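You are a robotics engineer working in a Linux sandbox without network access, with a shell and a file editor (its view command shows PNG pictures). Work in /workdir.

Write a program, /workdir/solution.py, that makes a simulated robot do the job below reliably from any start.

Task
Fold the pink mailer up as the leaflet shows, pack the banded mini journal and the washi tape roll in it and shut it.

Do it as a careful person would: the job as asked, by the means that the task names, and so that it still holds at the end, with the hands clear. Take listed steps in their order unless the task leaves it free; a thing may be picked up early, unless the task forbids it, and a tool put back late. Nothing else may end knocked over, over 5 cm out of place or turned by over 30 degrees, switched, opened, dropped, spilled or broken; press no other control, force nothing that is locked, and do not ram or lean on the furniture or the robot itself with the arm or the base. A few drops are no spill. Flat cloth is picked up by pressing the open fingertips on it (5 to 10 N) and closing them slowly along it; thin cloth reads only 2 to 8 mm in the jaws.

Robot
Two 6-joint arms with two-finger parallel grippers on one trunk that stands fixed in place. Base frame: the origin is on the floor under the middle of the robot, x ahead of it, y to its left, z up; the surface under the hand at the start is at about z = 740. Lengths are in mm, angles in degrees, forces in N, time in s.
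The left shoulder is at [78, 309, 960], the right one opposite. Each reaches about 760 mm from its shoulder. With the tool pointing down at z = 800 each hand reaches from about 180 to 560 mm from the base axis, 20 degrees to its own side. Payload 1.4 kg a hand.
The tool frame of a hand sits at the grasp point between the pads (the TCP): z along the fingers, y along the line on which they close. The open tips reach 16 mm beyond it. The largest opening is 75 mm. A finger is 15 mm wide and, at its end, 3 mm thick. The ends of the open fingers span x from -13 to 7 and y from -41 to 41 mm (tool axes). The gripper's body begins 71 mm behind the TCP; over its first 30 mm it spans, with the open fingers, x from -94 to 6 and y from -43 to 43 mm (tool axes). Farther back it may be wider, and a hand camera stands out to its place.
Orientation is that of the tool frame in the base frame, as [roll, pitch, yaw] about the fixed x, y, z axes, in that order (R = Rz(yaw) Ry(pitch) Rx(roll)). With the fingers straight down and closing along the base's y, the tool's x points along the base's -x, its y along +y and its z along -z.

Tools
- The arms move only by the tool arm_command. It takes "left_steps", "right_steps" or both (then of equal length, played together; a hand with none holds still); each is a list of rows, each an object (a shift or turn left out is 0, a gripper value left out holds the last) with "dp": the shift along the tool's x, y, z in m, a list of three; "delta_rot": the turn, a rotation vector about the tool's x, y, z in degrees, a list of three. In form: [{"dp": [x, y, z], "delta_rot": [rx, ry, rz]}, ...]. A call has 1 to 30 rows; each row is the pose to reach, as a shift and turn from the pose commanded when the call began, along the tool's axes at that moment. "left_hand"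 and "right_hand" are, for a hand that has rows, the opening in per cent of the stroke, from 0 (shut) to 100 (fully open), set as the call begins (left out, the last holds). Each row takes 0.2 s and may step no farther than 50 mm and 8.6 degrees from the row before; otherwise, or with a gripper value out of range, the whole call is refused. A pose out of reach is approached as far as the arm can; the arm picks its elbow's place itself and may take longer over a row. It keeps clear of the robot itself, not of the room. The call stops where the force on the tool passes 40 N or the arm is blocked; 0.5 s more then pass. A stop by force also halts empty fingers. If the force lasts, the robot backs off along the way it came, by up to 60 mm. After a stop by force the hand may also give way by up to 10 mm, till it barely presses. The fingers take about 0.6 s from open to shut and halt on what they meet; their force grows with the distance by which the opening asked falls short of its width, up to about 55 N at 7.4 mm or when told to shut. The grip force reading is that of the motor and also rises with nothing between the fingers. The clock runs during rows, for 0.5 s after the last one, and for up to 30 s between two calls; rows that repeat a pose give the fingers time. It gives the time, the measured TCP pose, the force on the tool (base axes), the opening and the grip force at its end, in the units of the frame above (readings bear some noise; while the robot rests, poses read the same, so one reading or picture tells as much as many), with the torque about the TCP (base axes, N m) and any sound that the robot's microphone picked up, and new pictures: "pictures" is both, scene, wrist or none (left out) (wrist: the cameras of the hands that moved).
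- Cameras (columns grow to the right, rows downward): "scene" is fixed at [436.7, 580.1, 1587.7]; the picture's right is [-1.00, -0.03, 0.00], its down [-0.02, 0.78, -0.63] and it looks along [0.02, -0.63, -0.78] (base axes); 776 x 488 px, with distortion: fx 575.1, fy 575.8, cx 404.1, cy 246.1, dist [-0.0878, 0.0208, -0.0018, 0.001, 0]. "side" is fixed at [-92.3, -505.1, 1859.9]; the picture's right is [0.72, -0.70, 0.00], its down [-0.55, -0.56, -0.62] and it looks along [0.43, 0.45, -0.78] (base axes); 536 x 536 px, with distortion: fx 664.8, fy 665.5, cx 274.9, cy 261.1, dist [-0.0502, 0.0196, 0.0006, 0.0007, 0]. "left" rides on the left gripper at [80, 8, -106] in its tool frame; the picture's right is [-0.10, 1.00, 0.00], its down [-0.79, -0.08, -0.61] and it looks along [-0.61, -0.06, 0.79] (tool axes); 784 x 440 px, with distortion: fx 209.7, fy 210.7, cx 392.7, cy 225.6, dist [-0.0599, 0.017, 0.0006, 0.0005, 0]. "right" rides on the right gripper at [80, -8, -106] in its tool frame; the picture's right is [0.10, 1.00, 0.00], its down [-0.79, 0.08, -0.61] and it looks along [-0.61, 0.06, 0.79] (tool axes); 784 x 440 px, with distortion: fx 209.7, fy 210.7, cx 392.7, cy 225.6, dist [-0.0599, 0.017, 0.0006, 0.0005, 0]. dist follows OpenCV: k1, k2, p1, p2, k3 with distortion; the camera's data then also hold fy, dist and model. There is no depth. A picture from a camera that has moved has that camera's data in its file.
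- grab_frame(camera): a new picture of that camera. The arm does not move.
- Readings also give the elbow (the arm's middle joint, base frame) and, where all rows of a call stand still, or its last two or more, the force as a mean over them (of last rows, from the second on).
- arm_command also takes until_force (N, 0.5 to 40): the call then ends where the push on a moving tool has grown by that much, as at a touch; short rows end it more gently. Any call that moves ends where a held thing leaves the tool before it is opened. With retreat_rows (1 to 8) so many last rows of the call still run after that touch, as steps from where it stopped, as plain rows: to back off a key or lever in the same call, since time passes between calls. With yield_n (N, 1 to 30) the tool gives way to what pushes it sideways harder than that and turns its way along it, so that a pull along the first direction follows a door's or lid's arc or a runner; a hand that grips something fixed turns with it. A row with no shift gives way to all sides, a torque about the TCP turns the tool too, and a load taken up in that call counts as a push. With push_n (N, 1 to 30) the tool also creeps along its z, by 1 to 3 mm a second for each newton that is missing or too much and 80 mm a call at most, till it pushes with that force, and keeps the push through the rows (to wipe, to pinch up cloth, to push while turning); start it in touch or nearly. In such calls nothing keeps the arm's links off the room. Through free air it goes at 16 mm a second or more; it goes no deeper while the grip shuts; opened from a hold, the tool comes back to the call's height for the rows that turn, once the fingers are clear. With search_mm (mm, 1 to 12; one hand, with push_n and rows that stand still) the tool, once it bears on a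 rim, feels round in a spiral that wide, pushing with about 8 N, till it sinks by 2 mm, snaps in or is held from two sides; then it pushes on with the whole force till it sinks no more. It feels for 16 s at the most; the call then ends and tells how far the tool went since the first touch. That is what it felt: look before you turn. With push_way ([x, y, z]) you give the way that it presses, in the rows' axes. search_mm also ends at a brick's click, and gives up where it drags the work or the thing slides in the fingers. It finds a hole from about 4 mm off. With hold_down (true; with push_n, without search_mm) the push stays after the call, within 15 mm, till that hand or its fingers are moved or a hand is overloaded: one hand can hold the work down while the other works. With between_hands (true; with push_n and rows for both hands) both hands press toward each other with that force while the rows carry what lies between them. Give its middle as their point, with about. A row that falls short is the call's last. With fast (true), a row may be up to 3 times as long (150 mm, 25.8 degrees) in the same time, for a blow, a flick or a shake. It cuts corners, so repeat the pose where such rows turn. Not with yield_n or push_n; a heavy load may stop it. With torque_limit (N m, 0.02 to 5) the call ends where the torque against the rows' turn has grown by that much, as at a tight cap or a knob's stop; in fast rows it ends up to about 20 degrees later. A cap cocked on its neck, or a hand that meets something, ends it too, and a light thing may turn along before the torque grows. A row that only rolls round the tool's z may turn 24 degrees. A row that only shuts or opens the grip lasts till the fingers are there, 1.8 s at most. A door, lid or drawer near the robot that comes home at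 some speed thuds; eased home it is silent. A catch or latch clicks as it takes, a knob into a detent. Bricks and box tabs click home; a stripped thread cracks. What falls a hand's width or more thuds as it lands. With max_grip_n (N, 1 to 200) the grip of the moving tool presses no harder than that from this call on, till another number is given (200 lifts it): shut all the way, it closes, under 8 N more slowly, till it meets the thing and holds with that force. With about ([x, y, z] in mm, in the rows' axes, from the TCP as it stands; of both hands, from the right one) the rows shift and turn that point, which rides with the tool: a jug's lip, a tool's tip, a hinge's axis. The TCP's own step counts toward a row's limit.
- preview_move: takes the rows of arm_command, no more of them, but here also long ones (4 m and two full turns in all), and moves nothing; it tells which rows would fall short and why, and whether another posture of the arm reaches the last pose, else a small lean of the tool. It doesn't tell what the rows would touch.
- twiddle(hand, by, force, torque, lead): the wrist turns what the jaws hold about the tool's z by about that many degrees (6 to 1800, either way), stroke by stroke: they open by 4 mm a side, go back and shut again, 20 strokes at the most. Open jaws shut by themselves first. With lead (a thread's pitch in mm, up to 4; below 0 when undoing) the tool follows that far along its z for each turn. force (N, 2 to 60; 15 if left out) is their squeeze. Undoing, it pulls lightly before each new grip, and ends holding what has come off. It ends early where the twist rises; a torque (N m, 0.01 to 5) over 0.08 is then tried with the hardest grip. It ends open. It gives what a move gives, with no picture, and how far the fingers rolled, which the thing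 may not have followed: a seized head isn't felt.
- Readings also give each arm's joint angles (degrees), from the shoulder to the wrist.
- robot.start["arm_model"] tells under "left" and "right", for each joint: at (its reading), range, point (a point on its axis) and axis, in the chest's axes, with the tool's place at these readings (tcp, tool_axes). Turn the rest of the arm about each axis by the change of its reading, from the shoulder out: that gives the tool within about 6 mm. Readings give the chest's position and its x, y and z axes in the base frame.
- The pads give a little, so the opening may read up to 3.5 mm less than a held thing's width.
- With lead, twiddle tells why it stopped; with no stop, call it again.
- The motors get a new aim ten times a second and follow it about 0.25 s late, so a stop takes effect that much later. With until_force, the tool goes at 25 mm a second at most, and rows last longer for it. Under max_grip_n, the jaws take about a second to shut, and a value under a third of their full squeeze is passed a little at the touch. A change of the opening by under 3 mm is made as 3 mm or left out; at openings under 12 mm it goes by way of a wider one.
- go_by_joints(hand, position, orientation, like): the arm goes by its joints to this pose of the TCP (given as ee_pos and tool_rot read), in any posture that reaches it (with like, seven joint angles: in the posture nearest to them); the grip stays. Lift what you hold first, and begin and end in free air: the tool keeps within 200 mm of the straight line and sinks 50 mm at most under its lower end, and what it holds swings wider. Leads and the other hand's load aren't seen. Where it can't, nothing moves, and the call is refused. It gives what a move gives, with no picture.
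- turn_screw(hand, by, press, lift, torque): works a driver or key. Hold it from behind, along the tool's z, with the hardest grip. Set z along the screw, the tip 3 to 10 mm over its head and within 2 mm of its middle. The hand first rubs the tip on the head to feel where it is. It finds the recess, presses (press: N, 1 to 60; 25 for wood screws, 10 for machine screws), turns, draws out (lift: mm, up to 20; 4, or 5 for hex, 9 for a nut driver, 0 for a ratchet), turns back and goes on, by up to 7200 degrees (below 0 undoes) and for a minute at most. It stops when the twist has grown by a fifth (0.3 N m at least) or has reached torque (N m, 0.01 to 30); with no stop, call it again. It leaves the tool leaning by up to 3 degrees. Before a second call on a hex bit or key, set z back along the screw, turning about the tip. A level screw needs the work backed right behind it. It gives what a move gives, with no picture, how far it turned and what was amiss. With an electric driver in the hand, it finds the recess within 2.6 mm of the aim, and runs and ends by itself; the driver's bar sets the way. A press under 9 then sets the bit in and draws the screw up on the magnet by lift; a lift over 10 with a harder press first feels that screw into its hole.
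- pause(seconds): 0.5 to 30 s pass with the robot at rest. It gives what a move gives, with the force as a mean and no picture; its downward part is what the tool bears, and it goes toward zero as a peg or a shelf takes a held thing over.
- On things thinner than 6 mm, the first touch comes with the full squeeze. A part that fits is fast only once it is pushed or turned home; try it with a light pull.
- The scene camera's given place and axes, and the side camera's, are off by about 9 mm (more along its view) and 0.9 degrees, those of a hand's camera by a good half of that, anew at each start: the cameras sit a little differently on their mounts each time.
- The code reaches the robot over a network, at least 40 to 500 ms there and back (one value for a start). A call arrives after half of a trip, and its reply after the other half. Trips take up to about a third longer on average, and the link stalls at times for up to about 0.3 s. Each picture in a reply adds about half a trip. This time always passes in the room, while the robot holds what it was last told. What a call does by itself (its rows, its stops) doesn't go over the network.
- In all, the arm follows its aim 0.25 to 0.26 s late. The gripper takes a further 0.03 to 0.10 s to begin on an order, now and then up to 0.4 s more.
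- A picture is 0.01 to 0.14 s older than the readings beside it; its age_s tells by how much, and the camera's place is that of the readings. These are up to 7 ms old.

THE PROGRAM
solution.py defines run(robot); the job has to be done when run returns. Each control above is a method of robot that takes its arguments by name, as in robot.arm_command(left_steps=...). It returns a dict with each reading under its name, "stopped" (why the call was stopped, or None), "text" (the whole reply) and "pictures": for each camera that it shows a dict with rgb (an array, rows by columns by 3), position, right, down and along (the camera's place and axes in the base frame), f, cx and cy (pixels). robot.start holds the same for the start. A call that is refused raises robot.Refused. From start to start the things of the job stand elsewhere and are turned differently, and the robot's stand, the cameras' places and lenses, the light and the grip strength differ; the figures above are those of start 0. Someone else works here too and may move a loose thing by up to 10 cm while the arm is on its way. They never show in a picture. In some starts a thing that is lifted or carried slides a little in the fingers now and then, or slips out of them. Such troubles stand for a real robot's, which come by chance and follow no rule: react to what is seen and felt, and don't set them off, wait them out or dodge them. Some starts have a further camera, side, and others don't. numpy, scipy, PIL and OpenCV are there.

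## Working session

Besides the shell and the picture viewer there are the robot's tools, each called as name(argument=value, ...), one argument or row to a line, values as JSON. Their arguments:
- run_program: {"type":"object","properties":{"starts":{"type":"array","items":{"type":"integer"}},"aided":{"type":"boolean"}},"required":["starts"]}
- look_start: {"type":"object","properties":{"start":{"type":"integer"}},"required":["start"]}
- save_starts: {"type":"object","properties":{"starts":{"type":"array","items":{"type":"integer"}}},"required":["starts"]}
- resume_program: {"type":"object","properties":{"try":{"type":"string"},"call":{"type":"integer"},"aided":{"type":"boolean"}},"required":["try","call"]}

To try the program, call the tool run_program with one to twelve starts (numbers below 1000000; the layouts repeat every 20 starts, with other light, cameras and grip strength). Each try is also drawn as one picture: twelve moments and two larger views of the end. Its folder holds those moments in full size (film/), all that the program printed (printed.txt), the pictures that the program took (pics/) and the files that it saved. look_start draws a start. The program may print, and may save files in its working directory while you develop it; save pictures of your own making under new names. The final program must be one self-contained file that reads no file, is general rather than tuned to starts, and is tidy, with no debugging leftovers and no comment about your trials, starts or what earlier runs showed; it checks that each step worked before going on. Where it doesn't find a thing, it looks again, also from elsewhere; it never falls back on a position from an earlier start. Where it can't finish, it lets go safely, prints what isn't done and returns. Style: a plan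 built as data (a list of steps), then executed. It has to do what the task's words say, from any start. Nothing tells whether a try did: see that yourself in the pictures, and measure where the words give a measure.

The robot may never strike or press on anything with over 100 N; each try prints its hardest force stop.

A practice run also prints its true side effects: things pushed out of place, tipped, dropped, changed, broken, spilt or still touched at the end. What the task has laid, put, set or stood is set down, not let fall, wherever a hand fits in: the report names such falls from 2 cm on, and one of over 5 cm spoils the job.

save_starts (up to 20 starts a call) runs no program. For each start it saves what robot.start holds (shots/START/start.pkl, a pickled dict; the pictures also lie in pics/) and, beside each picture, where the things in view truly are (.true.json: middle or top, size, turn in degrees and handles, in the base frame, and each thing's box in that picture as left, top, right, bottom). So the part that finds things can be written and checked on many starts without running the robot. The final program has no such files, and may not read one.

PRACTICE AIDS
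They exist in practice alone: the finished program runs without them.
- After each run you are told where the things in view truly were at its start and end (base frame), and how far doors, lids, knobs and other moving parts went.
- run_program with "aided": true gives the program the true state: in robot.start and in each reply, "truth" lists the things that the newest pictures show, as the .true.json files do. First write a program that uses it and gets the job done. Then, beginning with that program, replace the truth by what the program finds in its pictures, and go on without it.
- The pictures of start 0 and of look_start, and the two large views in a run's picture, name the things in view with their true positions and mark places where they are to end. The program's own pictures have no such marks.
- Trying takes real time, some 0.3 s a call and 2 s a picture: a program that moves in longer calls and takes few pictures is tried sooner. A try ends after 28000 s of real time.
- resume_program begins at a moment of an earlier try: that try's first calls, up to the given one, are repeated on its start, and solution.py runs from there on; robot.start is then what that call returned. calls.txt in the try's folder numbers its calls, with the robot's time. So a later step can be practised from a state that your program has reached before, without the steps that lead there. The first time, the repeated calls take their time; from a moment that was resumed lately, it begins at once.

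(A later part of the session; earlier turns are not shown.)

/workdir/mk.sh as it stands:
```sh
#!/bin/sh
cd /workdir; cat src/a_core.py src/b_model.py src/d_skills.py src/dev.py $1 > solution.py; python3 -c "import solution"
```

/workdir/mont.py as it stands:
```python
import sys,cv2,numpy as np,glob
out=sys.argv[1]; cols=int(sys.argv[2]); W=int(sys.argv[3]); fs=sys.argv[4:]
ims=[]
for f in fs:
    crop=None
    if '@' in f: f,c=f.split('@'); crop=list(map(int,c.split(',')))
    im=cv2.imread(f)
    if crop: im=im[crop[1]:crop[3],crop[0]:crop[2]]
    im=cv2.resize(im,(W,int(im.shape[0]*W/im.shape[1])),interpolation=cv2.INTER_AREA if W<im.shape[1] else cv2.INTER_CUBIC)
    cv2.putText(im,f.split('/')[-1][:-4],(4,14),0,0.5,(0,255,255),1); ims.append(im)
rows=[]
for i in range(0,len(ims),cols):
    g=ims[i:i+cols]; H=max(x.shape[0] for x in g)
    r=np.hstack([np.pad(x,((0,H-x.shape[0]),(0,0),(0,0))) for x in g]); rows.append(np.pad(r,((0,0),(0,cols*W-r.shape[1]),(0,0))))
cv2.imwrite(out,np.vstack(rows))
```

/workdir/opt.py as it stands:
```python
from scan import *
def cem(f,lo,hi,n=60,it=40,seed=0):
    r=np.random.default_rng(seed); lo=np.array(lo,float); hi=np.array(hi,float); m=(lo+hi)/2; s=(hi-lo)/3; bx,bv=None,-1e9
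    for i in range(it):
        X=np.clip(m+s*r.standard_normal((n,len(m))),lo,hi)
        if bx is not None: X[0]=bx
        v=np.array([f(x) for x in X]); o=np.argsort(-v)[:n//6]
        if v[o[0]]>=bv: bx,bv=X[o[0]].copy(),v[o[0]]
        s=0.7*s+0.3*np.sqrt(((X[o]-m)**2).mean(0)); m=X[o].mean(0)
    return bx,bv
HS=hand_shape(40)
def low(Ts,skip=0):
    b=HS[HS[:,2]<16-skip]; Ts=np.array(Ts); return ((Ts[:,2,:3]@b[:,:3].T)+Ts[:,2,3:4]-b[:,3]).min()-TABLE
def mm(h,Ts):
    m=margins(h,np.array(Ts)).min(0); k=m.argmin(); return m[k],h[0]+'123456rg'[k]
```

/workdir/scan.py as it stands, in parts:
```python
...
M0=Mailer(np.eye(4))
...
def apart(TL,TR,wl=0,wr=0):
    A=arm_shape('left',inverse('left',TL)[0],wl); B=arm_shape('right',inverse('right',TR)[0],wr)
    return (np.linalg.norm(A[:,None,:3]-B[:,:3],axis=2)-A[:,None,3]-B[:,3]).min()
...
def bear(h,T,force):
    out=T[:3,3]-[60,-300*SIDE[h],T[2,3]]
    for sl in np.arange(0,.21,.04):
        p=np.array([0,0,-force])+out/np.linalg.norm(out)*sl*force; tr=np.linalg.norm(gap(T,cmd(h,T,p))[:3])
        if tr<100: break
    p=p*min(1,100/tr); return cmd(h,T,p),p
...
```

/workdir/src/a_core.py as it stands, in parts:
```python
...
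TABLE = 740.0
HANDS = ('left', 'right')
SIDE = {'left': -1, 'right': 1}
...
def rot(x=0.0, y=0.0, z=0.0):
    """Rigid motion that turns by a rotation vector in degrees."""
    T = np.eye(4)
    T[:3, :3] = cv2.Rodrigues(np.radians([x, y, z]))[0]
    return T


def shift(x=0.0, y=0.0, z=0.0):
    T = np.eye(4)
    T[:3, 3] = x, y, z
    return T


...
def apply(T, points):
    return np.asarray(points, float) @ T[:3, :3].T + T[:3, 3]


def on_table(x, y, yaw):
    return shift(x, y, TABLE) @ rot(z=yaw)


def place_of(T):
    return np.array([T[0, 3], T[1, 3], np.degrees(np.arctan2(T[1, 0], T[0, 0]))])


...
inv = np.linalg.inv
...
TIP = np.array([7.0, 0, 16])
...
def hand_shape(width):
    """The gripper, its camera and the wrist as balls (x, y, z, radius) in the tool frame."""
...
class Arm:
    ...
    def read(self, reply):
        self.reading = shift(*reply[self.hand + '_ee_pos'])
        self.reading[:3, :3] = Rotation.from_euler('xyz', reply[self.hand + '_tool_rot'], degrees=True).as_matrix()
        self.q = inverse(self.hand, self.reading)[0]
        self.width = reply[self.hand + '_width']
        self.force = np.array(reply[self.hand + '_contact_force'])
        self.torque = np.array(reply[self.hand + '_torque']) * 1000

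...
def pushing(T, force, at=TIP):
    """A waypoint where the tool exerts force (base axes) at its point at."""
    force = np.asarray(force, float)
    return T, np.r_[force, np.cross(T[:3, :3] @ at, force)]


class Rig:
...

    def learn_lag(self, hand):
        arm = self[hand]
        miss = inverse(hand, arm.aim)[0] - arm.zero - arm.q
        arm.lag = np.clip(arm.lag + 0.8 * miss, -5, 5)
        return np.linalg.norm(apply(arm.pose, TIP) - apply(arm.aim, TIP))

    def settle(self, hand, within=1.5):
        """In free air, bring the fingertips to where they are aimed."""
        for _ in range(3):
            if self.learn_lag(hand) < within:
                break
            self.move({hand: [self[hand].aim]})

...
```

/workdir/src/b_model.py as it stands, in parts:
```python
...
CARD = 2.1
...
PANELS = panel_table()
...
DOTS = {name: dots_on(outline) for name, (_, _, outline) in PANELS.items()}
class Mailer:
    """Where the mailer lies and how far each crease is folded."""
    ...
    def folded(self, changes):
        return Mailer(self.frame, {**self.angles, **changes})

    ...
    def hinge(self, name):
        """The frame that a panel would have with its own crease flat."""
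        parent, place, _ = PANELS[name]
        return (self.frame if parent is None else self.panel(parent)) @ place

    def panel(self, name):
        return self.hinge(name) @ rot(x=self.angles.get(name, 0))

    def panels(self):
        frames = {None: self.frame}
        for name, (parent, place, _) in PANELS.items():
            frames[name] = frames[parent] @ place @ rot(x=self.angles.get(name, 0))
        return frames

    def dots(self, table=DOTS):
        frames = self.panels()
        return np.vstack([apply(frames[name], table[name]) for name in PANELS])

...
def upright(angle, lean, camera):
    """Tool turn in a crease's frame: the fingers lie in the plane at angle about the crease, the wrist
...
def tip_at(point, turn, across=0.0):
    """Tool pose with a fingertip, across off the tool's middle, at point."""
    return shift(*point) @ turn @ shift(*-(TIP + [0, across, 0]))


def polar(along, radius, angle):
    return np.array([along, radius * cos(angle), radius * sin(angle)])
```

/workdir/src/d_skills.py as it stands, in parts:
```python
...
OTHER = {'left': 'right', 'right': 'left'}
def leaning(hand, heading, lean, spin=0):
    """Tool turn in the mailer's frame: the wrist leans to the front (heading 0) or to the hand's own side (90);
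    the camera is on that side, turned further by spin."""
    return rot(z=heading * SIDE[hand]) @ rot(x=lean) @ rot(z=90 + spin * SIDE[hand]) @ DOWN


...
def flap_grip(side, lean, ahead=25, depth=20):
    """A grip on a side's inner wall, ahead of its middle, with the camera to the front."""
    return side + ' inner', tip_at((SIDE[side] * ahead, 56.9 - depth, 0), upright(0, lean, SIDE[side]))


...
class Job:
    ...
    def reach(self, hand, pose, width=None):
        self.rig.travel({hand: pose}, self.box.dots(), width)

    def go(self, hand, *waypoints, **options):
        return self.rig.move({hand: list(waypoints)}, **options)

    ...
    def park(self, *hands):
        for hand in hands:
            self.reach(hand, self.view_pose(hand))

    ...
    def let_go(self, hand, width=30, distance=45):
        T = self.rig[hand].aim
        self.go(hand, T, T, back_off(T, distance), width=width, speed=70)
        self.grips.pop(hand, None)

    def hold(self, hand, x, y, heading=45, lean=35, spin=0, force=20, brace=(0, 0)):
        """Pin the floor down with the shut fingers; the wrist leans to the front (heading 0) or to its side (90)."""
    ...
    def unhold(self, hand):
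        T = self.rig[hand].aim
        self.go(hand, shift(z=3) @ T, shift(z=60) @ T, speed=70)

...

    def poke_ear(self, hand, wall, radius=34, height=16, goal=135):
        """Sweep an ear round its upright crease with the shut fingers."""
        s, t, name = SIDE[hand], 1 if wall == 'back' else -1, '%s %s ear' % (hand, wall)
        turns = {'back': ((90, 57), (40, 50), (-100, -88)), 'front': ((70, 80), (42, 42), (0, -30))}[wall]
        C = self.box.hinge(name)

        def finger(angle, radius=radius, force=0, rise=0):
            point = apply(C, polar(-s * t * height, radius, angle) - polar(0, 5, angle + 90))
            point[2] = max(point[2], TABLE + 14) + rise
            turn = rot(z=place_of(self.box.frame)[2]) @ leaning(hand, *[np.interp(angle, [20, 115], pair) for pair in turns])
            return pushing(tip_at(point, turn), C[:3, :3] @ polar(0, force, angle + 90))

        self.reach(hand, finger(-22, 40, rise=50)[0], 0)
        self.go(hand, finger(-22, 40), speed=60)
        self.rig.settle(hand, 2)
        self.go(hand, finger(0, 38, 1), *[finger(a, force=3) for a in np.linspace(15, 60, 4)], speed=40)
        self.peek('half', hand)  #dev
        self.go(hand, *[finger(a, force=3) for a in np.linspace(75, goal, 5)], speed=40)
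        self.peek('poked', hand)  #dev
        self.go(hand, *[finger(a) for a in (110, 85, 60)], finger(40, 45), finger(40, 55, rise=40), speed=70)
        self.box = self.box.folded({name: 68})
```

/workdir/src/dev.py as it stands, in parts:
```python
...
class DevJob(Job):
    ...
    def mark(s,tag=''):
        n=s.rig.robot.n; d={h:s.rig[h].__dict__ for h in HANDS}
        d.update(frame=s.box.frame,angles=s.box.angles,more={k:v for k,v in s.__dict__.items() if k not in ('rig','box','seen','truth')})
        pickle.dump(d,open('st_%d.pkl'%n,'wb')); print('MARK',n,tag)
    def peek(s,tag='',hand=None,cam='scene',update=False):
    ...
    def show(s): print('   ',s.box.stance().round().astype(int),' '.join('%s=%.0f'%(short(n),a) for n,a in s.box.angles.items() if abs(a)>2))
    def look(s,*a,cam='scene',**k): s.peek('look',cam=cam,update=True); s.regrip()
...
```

```bash
cd /workdir; ls runs/051_start0/film runs/051_start0/pics | tr '\n' ' '; cat runs/051_start0/calls.txt | sed -n '72,78p;98,106p'
```

```text
runs/051_start0/film: 00_171s.png 01_175s.png 02_186s.png 03_195s.png 04_202s.png 05_215s.png 06_228s.png 07_238s.png 08_251s.png 09_259s.png 10_273s.png 11_278s.png  runs/051_start0/pics: 084_scene.json 084_scene.png 086_scene.json 086_scene.png 092_scene.json 092_scene.png 093_scene.json 093_scene.png 098_scene.json 098_scene.png 100_scene.json 100_scene.png 102_scene.json 102_scene.png 106_scene.json 106_scene.png 108_scene.json 108_scene.png 110_scene.json 110_scene.png 114_scene.json 114_scene.png 118_scene.json 118_scene.png 119_scene.json 119_scene.png 127_scene.json 127_scene.png 129_scene.json 129_scene.png 131_scene.json 131_scene.png 136_scene.json 136_scene.png 138_scene.json 138_scene.png 140_scene.json 140_scene.png 72 186.8 s grab_frame
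73 188.5 s arm_command
74 190.3 s arm_command
75 191.4 s arm_command
76 194.3 s arm_command
77 194.7 s grab_frame
78 197.7 s arm_command
98 237.8 s grab_frame
99 242.9 s arm_command
100 245.0 s arm_command
101 246.0 s arm_command
102 247.1 s arm_command
103 248.1 s arm_command
104 251.0 s arm_command
105 251.4 s grab_frame
106 254.5 s arm_command
```

```bash
cd /workdir; P=runs/051_start0/pics; C=@330,200,700,488; python3 mont.py v/m.png 3 420 $P/093_scene.png$C $P/098_scene.png$C $P/100_scene.png$C $P/119_scene.png$C $P/127_scene.png$C $P/138_scene.png$C
```

```text
(no output)
```

View /workdir/v/m.png

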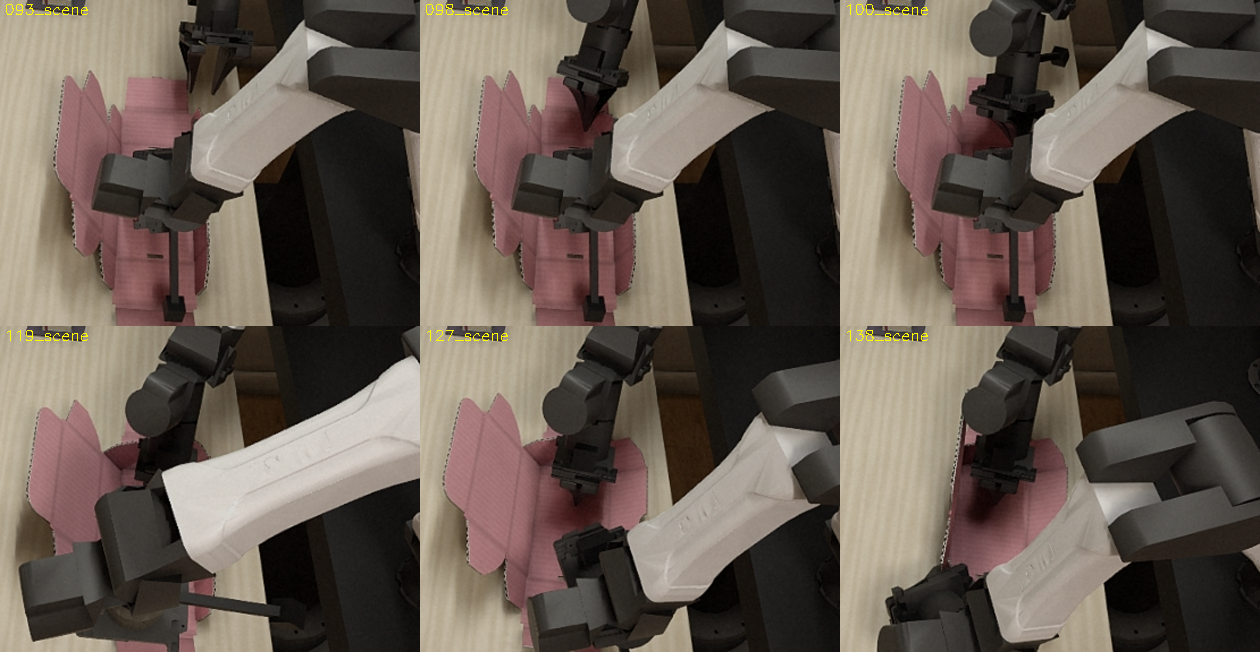

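```bash
cd /workdir; python3 - <<'E'
s=open('src/d_skills.py').read()
a=s.index("    def poke_ear(")
s=s[:a]+'''    def poke_ear(self, hand, wall, radius=32, height=16, goal=135, force=1.5):
        """Sweep an ear round its upright crease with the shut fingers."""
        s, t, name = SIDE[hand], 1 if wall == 'back' else -1, '%s %s ear' % (hand, wall)
        turns = {'back': ((90, 57), (40, 50), (-100, -88)), 'front': ((65, 80), (42, 42), (0, -30))}[wall]
        C, arm = self.box.hinge(name), self.rig[hand]

        def finger(angle, radius=radius, force=0, rise=0):
            point = apply(C, polar(-s * t * height, radius, angle) - polar(0, 5, angle + 90))
            point[2] = max(point[2], TABLE + 14) + rise
            turn = rot(z=place_of(self.box.frame)[2]) @ leaning(hand, *[np.interp(angle, [20, 115], pair) for pair in turns])
            return pushing(tip_at(point, turn) @ shift(x=4), C[:3, :3] @ polar(0, force, angle + 90))

        self.reach(hand, finger(-40, 50, rise=50)[0], 0)
        self.go(hand, finger(-40, 50), speed=60)
        self.rig.settle(hand, 2)
        free = arm.lag.copy()
        for angle in np.linspace(0, goal, 8):
            self.go(hand, finger(angle, force=force), speed=60)
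            p = apply(inv(C) @ arm.pose, TIP - [4, 0, 0]); self.peek('a%.0f h%.0f r%.0f a%.0f' % (angle, abs(p[0]), np.hypot(*p[1:]), np.degrees(np.arctan2(p[2], p[1]))), hand)  #dev
            self.rig.learn_lag(hand, 0.6)
        arm.lag = free
        self.go(hand, *[finger(a) for a in (110, 85, 60)], finger(40, 45), finger(40, 55, rise=40), speed=70)
        self.box = self.box.folded({name: 68})
'''
open('src/d_skills.py','w').write(s)
s=open('src/a_core.py').read()
s=s.replace("def learn_lag(self, hand):","def learn_lag(self, hand, gain=0.8):").replace("arm.lag + 0.8 * miss","arm.lag + gain * miss")
open('src/a_core.py','w').write(s)
E
cat > e18.py <<'E'
def run(robot):
    j=DevJob(robot,('051_start0',72)); r=j.rig
    j.poke_ear('right','front'); j.look()
    j.poke_ear('right','back'); j.look(); j.mark(); j.show()
    j.unhold('left'); j.park('left','right'); j.look()
    j.hold('right',30,-5,80,35,force=12); j.look(); j.mark()
    j.poke_ear('left','front'); j.look()
    j.poke_ear('left','back'); j.look(); j.mark(); j.show()
E
./mk.sh e18.py
```

```text
(no output)
```

resume_program(
  try="051_start0",
  call=72,
  aided=true,
)

```text
start 0: the program ran to its end; ended at 304 s after 95 calls; force stops 0; side effects: mailer is still touched; picture: runs/052_start0/film.png
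truly, at the start (base frame, mm): pink mailer middle [390.0, 70.0, 741.0], turned -108.0 degrees; banded mini journal middle [508.0, -229.0, 752.0], turned -5.0 degrees; pink mailer inside top [394.0, 69.0, 743.0], turned -108.0 degrees; washi tape roll middle [495.0, -323.0, 752.0], turned 171.0 degrees; order board middle [503.0, -269.0, 742.0], turned -9.0 degrees; pink mailer right inner wall middle [333.0, -102.0, 741.0], turned to -0.0 degrees (shut 90.0, open 0.0); pink mailer right wall top middle [343.0, -72.0, 741.0], turned to -0.0 degrees (shut 90.0, open 0.0); pink mailer right back ear middle [431.0, -57.0, 741.0], turned to 0.0 degrees (shut 90.0, open 0.0); pink mailer right outer wall middle [353.0, -42.0, 741.0], turned to -0.0 degrees (shut 90.0, open 0.0); pink mailer right lid wing middle [511.0, -73.0, 741.0], turned to 0.0 degrees (shut 90.0, open 0.0); pink mailer right front ear middle [281.0, -7.0, 741.0], turned to -0.0 degrees (shut 90.0, open 0.0); pink mailer left front ear middle [349.0, 197.0, 741.0], turned to -0.0 degrees (shut 90.0, open 0.0); pink mailer back wall middle [467.0, 45.0, 741.0], turned to -0.0 degrees (shut 90.0, open 0.0); pink mailer left inner wall middle [447.0, 242.0, 741.0], turned to -0.0 degrees (shut 90.0, open 0.0); pink mailer lid middle [542.0, 20.0, 741.0], turned to -0.0 degrees (shut 90.0, open 0.0); pink mailer left wall top middle [437.0, 212.0, 741.0], turned to -0.0 degrees (shut 90.0, open 0.0)
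truly, at the end (base frame, mm): pink mailer middle [386.0, 173.0, 741.0], turned -93.0 degrees; banded mini journal middle [508.0, -229.0, 752.0], turned -5.0 degrees; pink mailer inside top [390.0, 173.0, 743.0], turned -93.0 degrees; washi tape roll middle [495.0, -323.0, 752.0], turned 171.0 degrees; pink mailer left lid wing middle [465.0, 268.0, 847.0], turned to -1.4 degrees (shut 90.0, open 0.0); pink mailer left back ear middle [441.0, 277.0, 770.0], turned to 18.5 degrees (shut 90.0, open 0.0); pink mailer front wall middle [329.0, 176.0, 770.0], turned to 79.2 degrees (shut 90.0, open 0.0); pink mailer back wall middle [443.0, 170.0, 770.0], turned to 78.9 degrees (shut 90.0, open 0.0); pink mailer right back ear middle [418.0, 77.0, 772.0], turned to 65.9 degrees (shut 90.0, open 0.0); pink mailer left inner wall middle [394.0, 344.0, 764.0], turned to 49.0 degrees (shut 90.0, open 0.0); pink mailer right outer wall middle [380.0, 56.0, 742.0], turned to 0.1 degrees (shut 90.0, open 0.0); pink mailer right front ear middle [329.0, 69.0, 769.0], turned to 12.0 degrees (shut 90.0, open 0.0); pink mailer left outer wall middle [392.0, 291.0, 742.0], turned to 0.3 degrees (shut 90.0, open 0.0); pink mailer left wall top middle [393.0, 323.0, 742.0], turned to 0.7 degrees (shut 90.0, open 0.0); pink mailer right wall top middle [379.0, 23.0, 742.0], turned to 1.1 degrees (shut 90.0, open 0.0); pink mailer left front ear middle [335.0, 283.0, 769.0], turned to 1.1 degrees (shut 90.0, open 0.0)
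truly, parts that move: pink mailer right inner wall turns from 90 (shut) to 0 (open) degrees: -0 at the start, -0 to 0.7 on the way, 0.6 at the end; pink mailer right wall top turns from 90 (shut) to 0 (open) degrees: -0 at the start, -0 to 1.6 on the way, 1.1 at the end; pink mailer right back ear turns from 90 (shut) to 0 (open) degrees: 0 at the start, -0.7 to 126.5 on the way, 65.9 at the end; pink mailer right outer wall turns from 90 (shut) to 0 (open) degrees: -0 at the start, -1.6 to 0.1 on the way, 0.1 at the end; pink mailer right lid wing turns from 90 (shut) to 0 (open) degrees: 0 at the start, -1.1 to 0 on the way, -1.1 at the end; pink mailer right front ear turns from 90 (shut) to 0 (open) degrees: -0 at the start, -0 to 32.3 on the way, 12 at the end; pink mailer left front ear turns from 90 (shut) to 0 (open) degrees: -0 at the start, -0 to 14.8 on the way, 1.1 at the end; pink mailer back wall turns from 90 (shut) to 0 (open) degrees: -0 at the start, -0 to 91 on the way, 78.9 at the end
 | err [ 1.2  2.8 -2.5] F [-0.4  7.4 -2.8] w 0.0
106 a58 h17 r29 a43 back=75 rbe=47 | err [ 0.2  4.3 -0.9] F [-0.3  5.8 -1.5] w 0.0
108 a77 h18 r31 a67 back=75 rbe=71 | err [0.  2.2 1.4] F [-0.8  3.7 -1.9] w 0.0
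110 a96 h19 r31 a90 back=75 rbe=95 | err [-1.3  1.7  2.1] F [1.1 0.9 1.3] w 0.0
112 a116 h17 r34 a108 back=74 rbe=111 | err [-0.9 -1.1  1.3] F [ 0.5  0.9 -0.6] w 0.0
114 a135 h26 r32 a126 back=64 rbe=126 | err [0.1 3.5 9.3] F [ 2.7 -1.4  1.1] w 0.0
116 look back=64
MARK 116 
    [372 190 -84   0   0  -1] front=80 back=64 li=49 rfe=16 rbe=66
120 look moved [ 2 -1  0  0  0  0]
124 hold | err [ 1.8 -2.8 -2.8] F [ 2.  -1.6 12.1] w 0.0
125 look 
MARK 125 
130 a0 h18 r33 a-2 front=92 lfe=8 | err [-1.2  3.2  2.4] F [ 0.4 -1.1 -2.8] w 0.0
132 a19 h16 r30 a2 front=97 lfe=13 | err [ 1.9 -4.7 -1. ] F [-0.1 -6.3  2.3] w 0.0
134 a39 h16 r26 a3 front=99 lfe=15 | err [  1.8 -14.7  -2.5] F [-2.9 -3.7 -0.6] w 0.0
136 a58 h15 r29 a39 front=100 lfe=14 moved [ 4  9  0  0  0 -5] | err [-1.5 -5.8 -1.5] F [-2.6 -5.7 -0. ] w 0.0
138 a77 h15 r33 a57 front=100 lfe=14 moved [ 8 15  0  0  0 -8] | err [-6.2 -2.2 -1.4] F [-4.4 -3.7  1. ] w 0.0
140 a96 h16 r33 a75 front=100 lfe=13 moved [ 11  19   0   0   0 -10] | err [-7.2 -0.8  0.3] F [-6.8 -4.6  2.7] w 0.0
142 a116 h17 r31 a97 front=104 rfe=13 moved [ 13  20   1   0   0 -10] | err [-5.8 -0.6  1.1] F [-11.7  -1.2   3.1] w 0.0
144 a135 h17 r36 a127 front=104 rfe=12 moved [ 14  20   0   0   0 -11] | err [2.5 2.2 1.2] F [-1.8 -1.5  0.9] w 0.0
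146 look lfe=1 rfe=12 moved [ 14  20   0   0   0 -11]
151 a0 h15 r30 a2 back=72 lbe=4 | err [ 1.9 -5.7  0.2] F [-1.7  5.9 -1.7] w 0.0
153 a19 h15 r29 a13 back=79 lbe=6 | err [ 3.4 -1.4 -0.7] F [-2.7  7.7 -2.1] w 0.0
155 a39 h15 r32 a25 back=86 lbe=10 | err [-0.6  2.1 -2.6] F [-2.3  6.6 -3. ] w 0.0
157 a58 h15 r32 a34 back=88 lbe=17 moved [-1 -2  0  0  0  1] | err [-5.1  5.9 -3.8] F [-3.3  6.1 -3. ] w 0.0
159 a77 h18 r31 a43 back=89 lbe=30 moved [-1 -2  0  0  0  1] | err [-10.5   8.8  -1.9] F [-2.7  4.6 -1.2] w 0.0
161 a96 h21 r26 a52 back=90 lbe=32 moved [ 0 -3  0  0  0  1] | err [-14.7  13.1  -0.3] F [-7.4  6.  -2. ] w 0.0
163 a116 h22 r21 a62 back=91 lid=-4 lbe=39 moved [ 1 -3  0  0  0  1] | err [-19.1  13.8   0.3] F [-8.5  4.7  1.2] w 0.0
165 a135 h23 r16 a88 back=91 lid=-5 lbe=40 moved [ 4 -4  0  0  0  1] | err [-19.5  12.4   1.4] F [-8.9  1.8  2.3] w 0.0
167 look back=79 lbe=18 moved [ 3 -6  0  0  0  2]
MARK 167 
    [386 173 -93   0   0  -1] front=79 back=79 lbe=18 li=49 rfe=12 rbe=66
```

```bash
cd /workdir; head -14 runs/052_start0/printed.txt
```

```text
77 a0 h18 r34 a3 front=89 rfe=11 | err [1.5 6.2 3.3] F [ 1.3 -1.6 -0. ] w 0.0
79 a19 h16 r32 a11 front=93 rfe=14 | err [-0.3  0.3  0.1] F [ 2.5 -2.2 -0.3] w 0.0
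81 a39 h14 r31 a23 front=95 rfe=27 | err [ 0.5 -3.5 -2.2] F [ 3.2 -2.4 -0.3] w 0.0
83 a58 h15 r30 a23 front=95 rfe=30 | err [  6.7 -12.5  -3.1] F [ 5.4 -4.5  1.9] w 0.0
85 a77 h15 r31 a38 front=97 rfe=30 moved [-3  4  1  0  0  2] | err [ 12.4 -11.1  -2.5] F [ 6.2 -1.6  6. ] w 0.0
87 a96 h11 r37 a68 front=95 rfe=31 moved [-13  13   0   0   0   8] | err [12.5  2.4 -4. ] F [14.5 -6.8  7.7] w 0.0
89 a116 h12 r36 a81 front=95 rfe=31 moved [-18  16   0   0   0   9] | err [15.2  5.1 -3.5] F [17.6 -4.1  8.6] w 0.0
91 a135 h11 r36 a86 front=95 rfe=32 moved [-20  16   0   0   0   9] | err [21.6 10.2 -3. ] F [23.5 -5.9 14.9] w 0.0
93 look rfe=16 moved [-20  16   0   0   0   9]
100 a0 h9 r35 a-2 rbe=9 | err [ 3.  -6.1 -6.2] F [ 0.3  0.2 -1.8] w 0.0
102 a19 h10 r34 a11 back=75 rbe=17 | err [ 1.5 -2.5 -5. ] F [-2.1  7.9 -3.9] w 0.0
104 a39 h15 r32 a23 back=75 rbe=28 | err [ 1.2  2.8 -2.5] F [-0.4  7.4 -2.8] w 0.0
106 a58 h17 r29 a43 back=75 rbe=47 | err [ 0.2  4.3 -0.9] F [-0.3  5.8 -1.5] w 0.0
108 a77 h18 r31 a67 back=75 rbe=71 | err [0.  2.2 1.4] F [-0.8  3.7 -1.9] w 0.0
```

```bash
cd /workdir; cat > s14.py <<'E'
from opt import *
exec(open('src/d_skills.py').read())
A=(-40,0,30,60,90,115,135)
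def path(M,hand,wall,op,radius=33,height=11):
    s,t,name=SIDE[hand],1 if wall=='back' else -1,'%s %s ear'%(hand,wall); C=M.hinge(name); o=[]
    for a in A:
        R=M.frame@leaning(hand,*[np.interp(a,[20,115],[u,v]) for u,v in zip(*op)]); R[:3,3]=0
        p=apply(C,polar(-s*t*height,radius if a>-20 else 50,a)-polar(0,5,a+90)); p[2]=max(p[2],752); o.append(tip_at(p,R)@shift(x=4))
    return o
def prep(hand,wall):
    name='%s %s ear'%(hand,wall); ws=(80,93) if wall=='front' else ((66,92) if hand=='right' else (92,))
    return [[cKDTree(inv(np.eye(4))[:3,:3].dot(M0.folded({'front':80,'back':75,'left inner':50,wall:w,name:max(a,0)+(8 if a>=0 else 0)}).dots().T).T) for a in A] for w in ws]
B=hand_shape(0); B=B[B[:,2]<-4]
def f(x,hand,wall,trees,v=0):
    op=(x[:3],x[3:]); w={'front':88,'back':80 if hand=='right' else 90}[wall]
    P=path(Mailer(shift(z=740)).folded({wall:w}),hand,wall,op); P=[shift(z=-740)@T for T in P]
    # room relative to the height above the tip
    R=np.array([[((t.query(apply(T,B[:,:3]))[0]-B[:,3])/np.interp(16-B[:,2],[20,150],[1,2])).min() for t,T in zip(ts,P)] for ts in trees])
    lw=[mm(hand,[on_table(*pos)@T for T in P]) for pos in ((350,150,-93),(360,225,-93))]
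    lo=low([on_table(0,0,0)@T for T in P],20)
    if v: print(R.round(),lw,'low %.0f'%lo)
    return min(R.min(),min(l[0] for l in lw)*0.8,lo-3)
for hand in HANDS:
    for wall in ('front','back'):
        tr=prep(hand,wall)
        lo,hi=([20,20,-100,30,20,-120],[110,62,60,120,62,40]) if wall=='front' else ([60,20,-150,0,20,-130],[130,62,-40,100,62,0])
        x,v=cem(lambda x:f(x,hand,wall,tr),lo,hi,n=48,it=16); print(hand,wall,x.round(),'%.1f'%v); f(x,hand,wall,tr,1)
E
time python3 s14.py
```

```text
left front [ 65.  60. -49.  91.  24. -44.] 3.2
[[12.  3.  3.  8.  5.  5.  8.]
 [18.  5.  3.  9.  5.  5.  6.]] [(np.float64(4.438339579074068), 'lg'), (np.float64(15.81722971591106), 'lg')] low 7
left back [ 93.  41. -83.   0.  30. -75.] 8.2
[[25.  9.  9.  8. 11. 10. 10.]] [(np.float64(21.68647519676341), 'l3'), (np.float64(13.559924251275476), 'l4')] low 14
right front [ 89.  54.  25.  74.  41. -99.] 3.4
[[22.  3.  5.  5.  4.  5.  4.]
 [27.  9. 12. 10.  4.  5.  4.]] [(np.float64(5.276136322960923), 'rg'), (np.float64(8.609469656294257), 'rg')] low 9
right back [ 68.  53. -86.  44.  58. -62.] 3.2
[[10.  3.  8. 16. 23. 15. 14.]
 [23.  4. 12. 18. 19. 10.  4.]] [(np.float64(13.459806981405057), 'rg'), (np.float64(16.7566575326628), 'rg')] low 6
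real	0m10.707s
user	0m10.564s
sys	0m0.119s
```

```bash
cd /workdir; python3 - <<'E'
s=open('s14.py').read()
s=s.replace("cKDTree(inv(np.eye(4))[:3,:3].dot(M0.folded({'front':80,'back':75,'left inner':50,wall:w,name:max(a,0)+(8 if a>=0 else 0)}).dots().T).T)","tree(M0.folded({'front':80,'back':75,'left inner':50,wall:w,name:max(a,0)+(4 if a>=0 else 0)}))")
s=s.replace("def prep(","def tree(M):\n    d=M.dots(); return cKDTree(d[d[:,2]>4])\ndef prep(")
s=s.replace("n=48,it=16","n=72,it=24")
open('s14.py','w').write(s)
E
time python3 s14.py
```

```text
left front [ 88.  52. -80.  74.  46. -55.] 1.7
[[ 2.  2.  3.  3.  5.  8. 12.]
 [ 3.  2.  3.  3.  5.  8.  7.]] [(np.float64(3.0957289399559422), 'lg'), (np.float64(18.70007659899728), 'lg')] low 8
left back [  98.   38. -102.    1.   33.  -71.] 7.7
[[32.  8.  9.  9.  9.  8.  8.]] [(np.float64(20.133168254448094), 'l3'), (np.float64(9.6043134716313), 'l4')] low 12
right front [103.  61.  49.  85.  38. -44.] 2.8
[[19.  3.  9.  4.  6.  6.  9.]
 [24.  4. 12.  8.  6.  6.  8.]] [(np.float64(4.3096463444415365), 'rg'), (np.float64(7.64297967777487), 'rg')] low 6
right back [ 86.  53. -91.  42.  53. -86.] 3.1
[[17.  3.  7. 14. 21.  8.  7.]
 [31.  7. 14. 18. 19.  8.  7.]] [(np.float64(16.897239889804137), 'rg'), (np.float64(20.23057322313747), 'rg')] low 6
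real	0m18.485s
user	0m18.486s
sys	0m0.045s
```

```bash
cd /workdir; cat > s15.py <<'E'
exec(open('s14.py').read().split("def prep(")[0])
HB=hand_shape(0)
for hd,ln,sp in ((45,35,0),(55,35,0),(60,35,0),(60,35,-30),(45,30,20)):
  for Y in (-10,-16,-22,-28):
    H=tip_at((-30,Y,CARD),leaning('left',hd,ln,sp)); P=apply(H,HB[:,:3]); 
    def rm(w): return (cKDTree(apply(M0.folded({'front':w}).panel('front'),DOTS['front'])).query(P)[0]-HB[:,3]).min()-1
    ws=[w for w in range(60,110) if rm(w)<0]; F=on_table(355,200,-93); Hc=bear('left',F@H,12)[0]
    R=path(Mailer(F).folded({'front':82}),'right','front',((75,80),(45,42),(10,-30)))
    print(hd,ln,sp,Y,'limit',ws[:1],'apart %.0f'%min(apart(Hc,T) for T in R),mm('left',[F@H]),mm('right',R))
E
python3 s15.py
```

```text
Traceback (most recent call last):
  File "/workdir/s15.py", line 8, in <module>
    R=path(Mailer(F).folded({'front':82}),'right','front',((75,80),(45,42),(10,-30)))
  File "<string>", line 7, in path
ValueError: too many values to unpack (expected 2)
```

```bash
cd /workdir; sed -i 's/((75,80),(45,42),(10,-30))/((75,45,10),(80,42,-30))/' s15.py; python3 s15.py | sed 's/np.float64//g;s/\(\.[0-9]\)[0-9]*/\1/g'
```

```text
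45 35 0 -10 limit [95] apart 47 ((24.2), 'lg') ((8.3), 'rg')
45 35 0 -16 limit [89] apart 48 ((22.2), 'lg') ((8.3), 'rg')
45 35 0 -22 limit [83] apart 49 ((20.2), 'lg') ((8.3), 'rg')
45 35 0 -28 limit [78] apart 50 ((18.2), 'lg') ((8.3), 'rg')
55 35 0 -10 limit [98] apart 43 ((28.6), 'l3') ((8.3), 'rg')
55 35 0 -16 limit [92] apart 44 ((27.2), 'l3') ((8.3), 'rg')
55 35 0 -22 limit [86] apart 45 ((25.7), 'l3') ((8.3), 'rg')
55 35 0 -28 limit [81] apart 47 ((24.3), 'l3') ((8.3), 'rg')
60 35 0 -10 limit [102] apart 41 ((30.6), 'l3') ((8.3), 'rg')
60 35 0 -16 limit [94] apart 42 ((29.2), 'l3') ((8.3), 'rg')
60 35 0 -22 limit [88] apart 44 ((27.7), 'l3') ((8.3), 'rg')
60 35 0 -28 limit [83] apart 47 ((26.3), 'l3') ((8.3), 'rg')
60 35 -30 -10 limit [] apart 54 ((24.0), 'lg') ((8.3), 'rg')
60 35 -30 -16 limit [105] apart 56 ((22.0), 'lg') ((8.3), 'rg')
60 35 -30 -22 limit [99] apart 58 ((20.0), 'lg') ((8.3), 'rg')
60 35 -30 -28 limit [92] apart 60 ((18.0), 'lg') ((8.3), 'rg')
45 30 20 -10 limit [95] apart 32 ((25.8), 'l3') ((8.3), 'rg')
45 30 20 -16 limit [89] apart 35 ((24.4), 'l3') ((8.3), 'rg')
45 30 20 -22 limit [83] apart 38 ((22.9), 'l3') ((8.3), 'rg')
45 30 20 -28 limit [79] apart 41 ((21.5), 'l3') ((8.3), 'rg')
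```

```bash
cd /workdir; python3 - <<'E'
s=open('src/d_skills.py').read()
s=s.replace("radius=32, height=16, goal=135, force=1.5","radius=33, height=12, goal=140, force=1.5")
s=s.replace("{'back': ((90, 57), (40, 50), (-100, -88)), 'front': ((65, 80), (42, 42), (0, -30))}[wall]","{'back': ((95, 40), (42, 42), (-97, -80)), 'front': ((78, 80), (44, 42), (5 * s - 5, -35))}[wall]")
s=s.replace("point[2] = max(point[2], TABLE + 14) + rise","point[2] = max(point[2], TABLE + 12) + rise")
s=s.replace("self.peek('a%.0f h%.0f r%.0f a%.0f' % (angle, abs(p[0]), np.hypot(*p[1:]), np.degrees(np.arctan2(p[2], p[1]))), hand)  #dev","angle in (20, 60, 100, 140) and self.peek('a%.0f h%.0f r%.0f a%.0f' % (angle, abs(p[0]), np.hypot(*p[1:]), np.degrees(np.arctan2(p[2], p[1]))), hand)  #dev")
open('src/d_skills.py','w').write(s)
E
cat > e18.py <<'E'
def run(robot):
    j=DevJob(robot,('049_start0',64)); r=j.rig
    j.let_go('left'); j.look()
    j.hold('left',-30,-21,45,35,force=14); j.look(); j.mark()
    j.poke_ear('right','back'); j.look()
    j.poke_ear('right','front'); j.look(); j.mark(); j.show()
    j.unhold('left'); j.park('left','right'); j.look()
    j.hold('right',30,-21,45,35,force=14); j.look(); j.mark()
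    j.poke_ear('left','front'); j.look()
    j.box=j.box.folded({'back':88})
    j.poke_ear('left','back'); j.look(); j.mark(); j.show()
E
./mk.sh e18.py
```

```text
(no output)
```

resume_program(
  try="049_start0",
  call=64,
  aided=true,
)

```text
start 0: the program ran to its end; ended at 298 s after 85 calls; force stops 0; side effects: mailer is still touched; picture: runs/053_start0/film.png
truly, at the start (base frame, mm): pink mailer middle [390.0, 70.0, 741.0], turned -108.0 degrees; banded mini journal middle [508.0, -229.0, 752.0], turned -5.0 degrees; pink mailer inside top [394.0, 69.0, 743.0], turned -108.0 degrees; washi tape roll middle [495.0, -323.0, 752.0], turned 171.0 degrees; order board middle [503.0, -269.0, 742.0], turned -9.0 degrees; pink mailer right inner wall middle [333.0, -102.0, 741.0], turned to -0.0 degrees (shut 90.0, open 0.0); pink mailer right wall top middle [343.0, -72.0, 741.0], turned to -0.0 degrees (shut 90.0, open 0.0); pink mailer right back ear middle [431.0, -57.0, 741.0], turned to 0.0 degrees (shut 90.0, open 0.0); pink mailer right outer wall middle [353.0, -42.0, 741.0], turned to -0.0 degrees (shut 90.0, open 0.0); pink mailer right lid wing middle [511.0, -73.0, 741.0], turned to 0.0 degrees (shut 90.0, open 0.0); pink mailer right front ear middle [281.0, -7.0, 741.0], turned to -0.0 degrees (shut 90.0, open 0.0); pink mailer left front ear middle [349.0, 197.0, 741.0], turned to -0.0 degrees (shut 90.0, open 0.0); pink mailer back wall middle [467.0, 45.0, 741.0], turned to -0.0 degrees (shut 90.0, open 0.0); pink mailer left inner wall middle [447.0, 242.0, 741.0], turned to -0.0 degrees (shut 90.0, open 0.0); pink mailer lid middle [542.0, 20.0, 741.0], turned to -0.0 degrees (shut 90.0, open 0.0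); pink mailer left wall top middle [437.0, 212.0, 741.0], turned to -0.0 degrees (shut 90.0, open 0.0)
truly, at the end (base frame, mm): pink mailer middle [355.0, 171.0, 741.0], turned -93.0 degrees; banded mini journal middle [508.0, -229.0, 752.0], turned -5.0 degrees; pink mailer inside top [359.0, 171.0, 743.0], turned -93.0 degrees; washi tape roll middle [495.0, -323.0, 752.0], turned 171.0 degrees; pink mailer left back ear middle [401.0, 260.0, 775.0], turned to 75.1 degrees (shut 90.0, open 0.0); pink mailer front wall middle [297.0, 174.0, 769.0], turned to 76.0 degrees (shut 90.0, open 0.0); pink mailer right front ear middle [312.0, 80.0, 773.0], turned to 66.8 degrees (shut 90.0, open 0.0); pink mailer left inner wall middle [363.0, 343.0, 763.0], turned to 49.0 degrees (shut 90.0, open 0.0); pink mailer left outer wall middle [361.0, 289.0, 742.0], turned to 0.0 degrees (shut 90.0, open 0.0); pink mailer left wall top middle [362.0, 321.0, 742.0], turned to 0.7 degrees (shut 90.0, open 0.0); pink mailer left lid wing middle [451.0, 265.0, 842.0], turned to -0.0 degrees (shut 90.0, open 0.0); pink mailer left front ear middle [323.0, 263.0, 774.0], turned to 76.7 degrees (shut 90.0, open 0.0); pink mailer right back ear middle [392.0, 77.0, 775.0], turned to 71.2 degrees (shut 90.0, open 0.0); pink mailer right outer wall middle [349.0, 54.0, 742.0], turned to 0.1 degrees (shut 90.0, open 0.0); pink mailer back wall middle [417.0, 168.0, 769.0], turned to 68.9 degrees (shut 90.0, open 0.0); pink mailer right wall top middle [348.0, 22.0, 742.0], turned to 0.8 degrees (shut 90.0, open 0.0)
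truly, parts that move: pink mailer right inner wall turns from 90 (shut) to 0 (open) degrees: -0 at the start, -0 to 0.7 on the way, 0.6 at the end; pink mailer right wall top turns from 90 (shut) to 0 (open) degrees: -0 at the start, -0 to 0.8 on the way, 0.8 at the end; pink mailer right back ear turns from 90 (shut) to 0 (open) degrees: 0 at the start, -0.7 to 135.7 on the way, 71.2 at the end; pink mailer right outer wall turns from 90 (shut) to 0 (open) degrees: -0 at the start, -0 to 0.1 on the way, 0.1 at the end; pink mailer right lid wing turns from 90 (shut) to 0 (open) degrees: 0 at the start, -1.2 to 0 on the way, -1.1 at the end; pink mailer right front ear turns from 90 (shut) to 0 (open) degrees: -0 at the start, -0 to 127.6 on the way, 66.8 at the end; pink mailer left front ear turns from 90 (shut) to 0 (open) degrees: -0 at the start, -0 to 146 on the way, 76.7 at the end; pink mailer back wall turns from 90 (shut) to 0 (open) degrees: -0 at the start, -0 to 82.4 on the way, 68.9 at the end
66 look back~70 moved [ 0  0 -2  1  0  0]
71 hold | err [-0.6 -2.  -1.8] F [-0.8 -1.2 15.1] w 0.0
72 look 
MARK 72 
78 a20 h8 r35 a12 rbe=18 | err [ 1.4 -2.1 -3.7] F [-1.4  5.1 -2. ] w 0.0
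81 a60 h13 r31 a51 rbe=54 | err [-1.   2.3  0.3] F [-1.2  3.3 -1.9] w 0.0
84 a100 h16 r32 a96 rbe=98 | err [-2.4  2.7  2.9] F [ 0.5 -0.2 -1.9] w 0.0
87 a140 h18 r32 a133 rbe=136 | err [-0.3  3.4  4.8] F [ 3.3 -2.5  2.1] w 0.0
89 look back=67 rbe=71
95 a20 h16 r28 a16 rfe=39 | err [-5.7  0.4  4.4] F [ 3.5 -4.3  3.1] w 0.0
98 a60 h11 r33 a49 rfe=64 | err [ 0.9 -0.6 -0.8] F [ 2.  -1.9  2.8] w 0.0
101 a100 h10 r30 a87 rfe=94 | err [ 2.4 -2.9 -3.1] F [ 2.8 -1.2  0.2] w 0.0
104 a140 h10 r31 a130 rfe=128 | err [ 2.4 -1.3 -2.4] F [0.6 1.4 1.5] w 0.0
106 look 
MARK 106 
    [355 171 -93   0   0  -1] front=77 back=67 li=49 rfe=67 rbe=71
110 look 
114 hold | err [ 3.2 -2.1 -2.6] F [ 1.6  0.3 13.7] w 0.0
115 look 
MARK 115 
121 a20 h13 r31 a8 lfe=53 | err [ 2.  -2.3  0.7] F [-0.4 -2.8  0.6] w 0.0
124 a60 h11 r35 a54 lfe=82 | err [ 0.4  2.1 -1. ] F [-1.3 -3.3  1.8] w 0.0
127 a100 h13 r28 a94 lfe=114 | err [ 1.4 -5.5 -0.1] F [-0.4 -0.8  0.1] w 0.0
130 a140 h10 r30 a136 lfe=146 | err [-0.4 -3.8 -2.7] F [-2.  2.  0.] w 0.0
132 look lfe=77
138 a20 h9 r33 a10 back=80 lbe=11 | err [ 0.6  0.9 -2.8] F [ 0.8  0.8 -0.2] w 0.0
141 a60 h12 r30 a43 back=82 lbe=61 | err [-1.3  5.3 -0.4] F [-2.6  2.6 -1.6] w 0.0
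144 a100 h13 r37 a94 back=79 lbe=112 | err [ 2.  -3.8  1.1] F [-2.   0.2 -0.9] w 0.0
147 a140 h13 r32 a131 back=72 lfe=80 lbe=143 | err [-0.9  0.9  0.9] F [-1.3 -0.1  1.1] w 0.0
149 look back=69 lbe=75
MARK 149 
    [355 171 -93   0   0  -1] front=76 back=69 lfe=77 lbe=75 li=49 rfe=67 rbe=71
```

```bash
cd /workdir
cat > s16.py <<'E'
from opt import *
exec(open('src/d_skills.py').read())
def r2(T,w,M,skip):
    fr=M.panels(); d=np.vstack([apply(fr[n],DOTS[n]) for n in PANELS if not any(k in n for k in skip)]); b=hand_shape(w); return (cKDTree(d).query(apply(T,b[:,:3]))[0]-b[:,3]).min()
for hand in HANDS:
  oh=OTHER[hand]; s=SIDE[hand]
  for pos in ((355,150,-93),(355,225,-93),(385,190,-93)):
    M=Mailer(on_table(*pos)).folded({'front':78,'back':80,hand+' inner':50,**{a+' '+b+' ear':70 for a in HANDS for b in ('front','back')}})
    H=M.frame@tip_at((-s*45,0,CARD),leaning(oh,80,40,-30)); Hc=bear(oh,H,8)[0]
    ap=lambda T,w:apart(*((T,Hc,w,0) if hand=='left' else (Hc,T,0,w)))
    print(hand,pos,'holder %.0f %s room %.0f'%(*mm(oh,[H]),r2(H,0,M,['floor'])))
    for lean in (20,30):
        n,g=flap_grip(hand,lean); o=[]
        for a,c in ((0,50),(50,50),(92,20),(92,50),(92,70)):
            m=M.folded({hand+' outer':a,hand+' inner':c}); T=m.panel(n)@g; o.append('%3.0f %s r%3.0f a%3.0f'%(*mm(hand,[T]),r2(T,2,m,['inner']),ap(T,2)))
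        print('   bite',lean,' | '.join(o))
        C=M.hinge(hand+' outer'); o=[]
        for th,w,B in ((55,48,(90,55)),(55,48,(2,60)),(55,48,(2,35)),(90,30,(2,30))):
            T=C@tip_at((s*15,*B),upright(th,lean,s),-s*w/2); o.append('%3.0f %s r%3.0f a%3.0f'%(*mm(hand,[T]),r2(T,w,M.folded({hand+' front ear':88,hand+' back ear':88}),['inner','outer','top','ear']),ap(T,w)))
        print('   roll',lean,' | '.join(o))
E
python3 s16.py
```

```text
left (355, 150, -93) holder 35 rg room -8
   bite 20  15 lg r 37 a219 |  15 lg r 31 a124 |  16 lg r 26 a 52 |  10 lg r 19 a-41 |   2 l4 r 13 a-55
   roll 20  17 lg r 55 a182 |  16 lg r 17 a 98 |  16 lg r 10 a 96 |  15 lg r  6 a 87
   bite 30   9 lg r 38 a219 |   8 lg r 38 a128 |   8 lg r 38 a 58 |   5 lg r 36 a-34 |   5 lg r  6 a-52
   roll 30  12 lg r 70 a182 |  11 lg r 34 a 98 |  11 lg r 27 a 97 |  10 lg r 24 a 90
left (355, 225, -93) holder 35 rg room -8
   bite 20  26 lg r 37 a222 |  15 lg r 31 a124 |  16 lg r 26 a 53 |  10 lg r 19 a-26 |  10 lg r 13 a-55
   roll 20  22 lg r 55 a187 |  16 lg r 17 a100 |  16 lg r 10 a101 |  15 lg r  6 a 91
   bite 30  19 lg r 38 a222 |   8 lg r 38 a127 |   8 lg r 38 a 58 |   5 lg r 36 a-25 |   5 lg r  6 a-38
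   roll 30  16 lg r 70 a187 |  11 lg r 34 a100 |  11 lg r 27 a102 |  10 lg r 24 a 93
left (385, 190, -93) holder 45 rg room -8
   bite 20  27 lg r 37 a219 |  24 lg r 31 a125 |  24 lg r 26 a 54 |  20 lg r 19 a-29 |  14 l4 r 13 a-54
   roll 20  28 lg r 55 a184 |  26 lg r 17 a 98 |  26 lg r 10 a 98 |  25 lg r  6 a 90
   bite 30  20 lg r 38 a220 |  18 lg r 38 a129 |  17 lg r 38 a 60 |  15 lg r 36 a-32 |  15 lg r  6 a-46
   roll 30  22 lg r 70 a184 |  21 lg r 34 a 98 |  21 lg r 27 a 99 |  20 lg r 24 a 92
right (355, 150, -93) holder 41 lg room -8
   bite 20   6 rg r 37 a207 |  12 rg r 31 a 93 | -13 r4 r 26 a 12 | -59 rr r 19 a 31 | -86 rr r 13 a 47
   roll 20  10 rg r 55 a163 |  12 rg r 17 a 82 |  11 rg r 10 a 83 |  12 rg r  6 a 66
   bite 30   1 rg r 38 a208 |   4 rg r 38 a 91 |   2 r4 r 38 a  3 | -51 rr r 36 a 33 | -78 rr r  6 a 57
   roll 30   5 rg r 70 a164 |   7 rg r 34 a 83 |   7 rg r 27 a 83 |   7 rg r 24 a 69
right (355, 225, -93) holder 41 lg room -8
   bite 20   6 rg r 37 a207 |   9 rr r 31 a 82 | -39 rr r 26 a 68 | -94 rr r 19 a 85 | -120 rr r 13 a 91
   roll 20  10 rg r 55 a162 |  12 rg r 17 a 82 |  11 rg r 10 a 83 |  11 rr r  6 a 64
   bite 30   1 rg r 38 a207 |   4 rg r 38 a 81 | -30 rr r 38 a 61 | -86 rr r 36 a 93 | -113 rr r  6 a104
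   roll 30   5 rg r 70 a163 |   7 rg r 34 a 83 |   7 rg r 27 a 84 |   7 rg r 24 a 68
right (385, 190, -93) holder 48 l5 room -8
   bite 20  16 rg r 37 a206 |  16 rr r 31 a 88 | -29 rr r 26 a 49 | -84 rr r 19 a 71 | -110 rr r 13 a 81
   roll 20  20 rg r 55 a162 |  22 rg r 17 a 82 |  21 rg r 10 a 82 |  18 rr r  6 a 65
   bite 30  11 rg r 38 a207 |  14 rg r 38 a 87 | -19 rr r 38 a 36 | -74 rr r 36 a 72 | -102 rr r  6 a 94
   roll 30  15 rg r 70 a163 |  17 rg r 34 a 83 |  17 rg r 27 a 83 |  17 rg r 24 a 69
```

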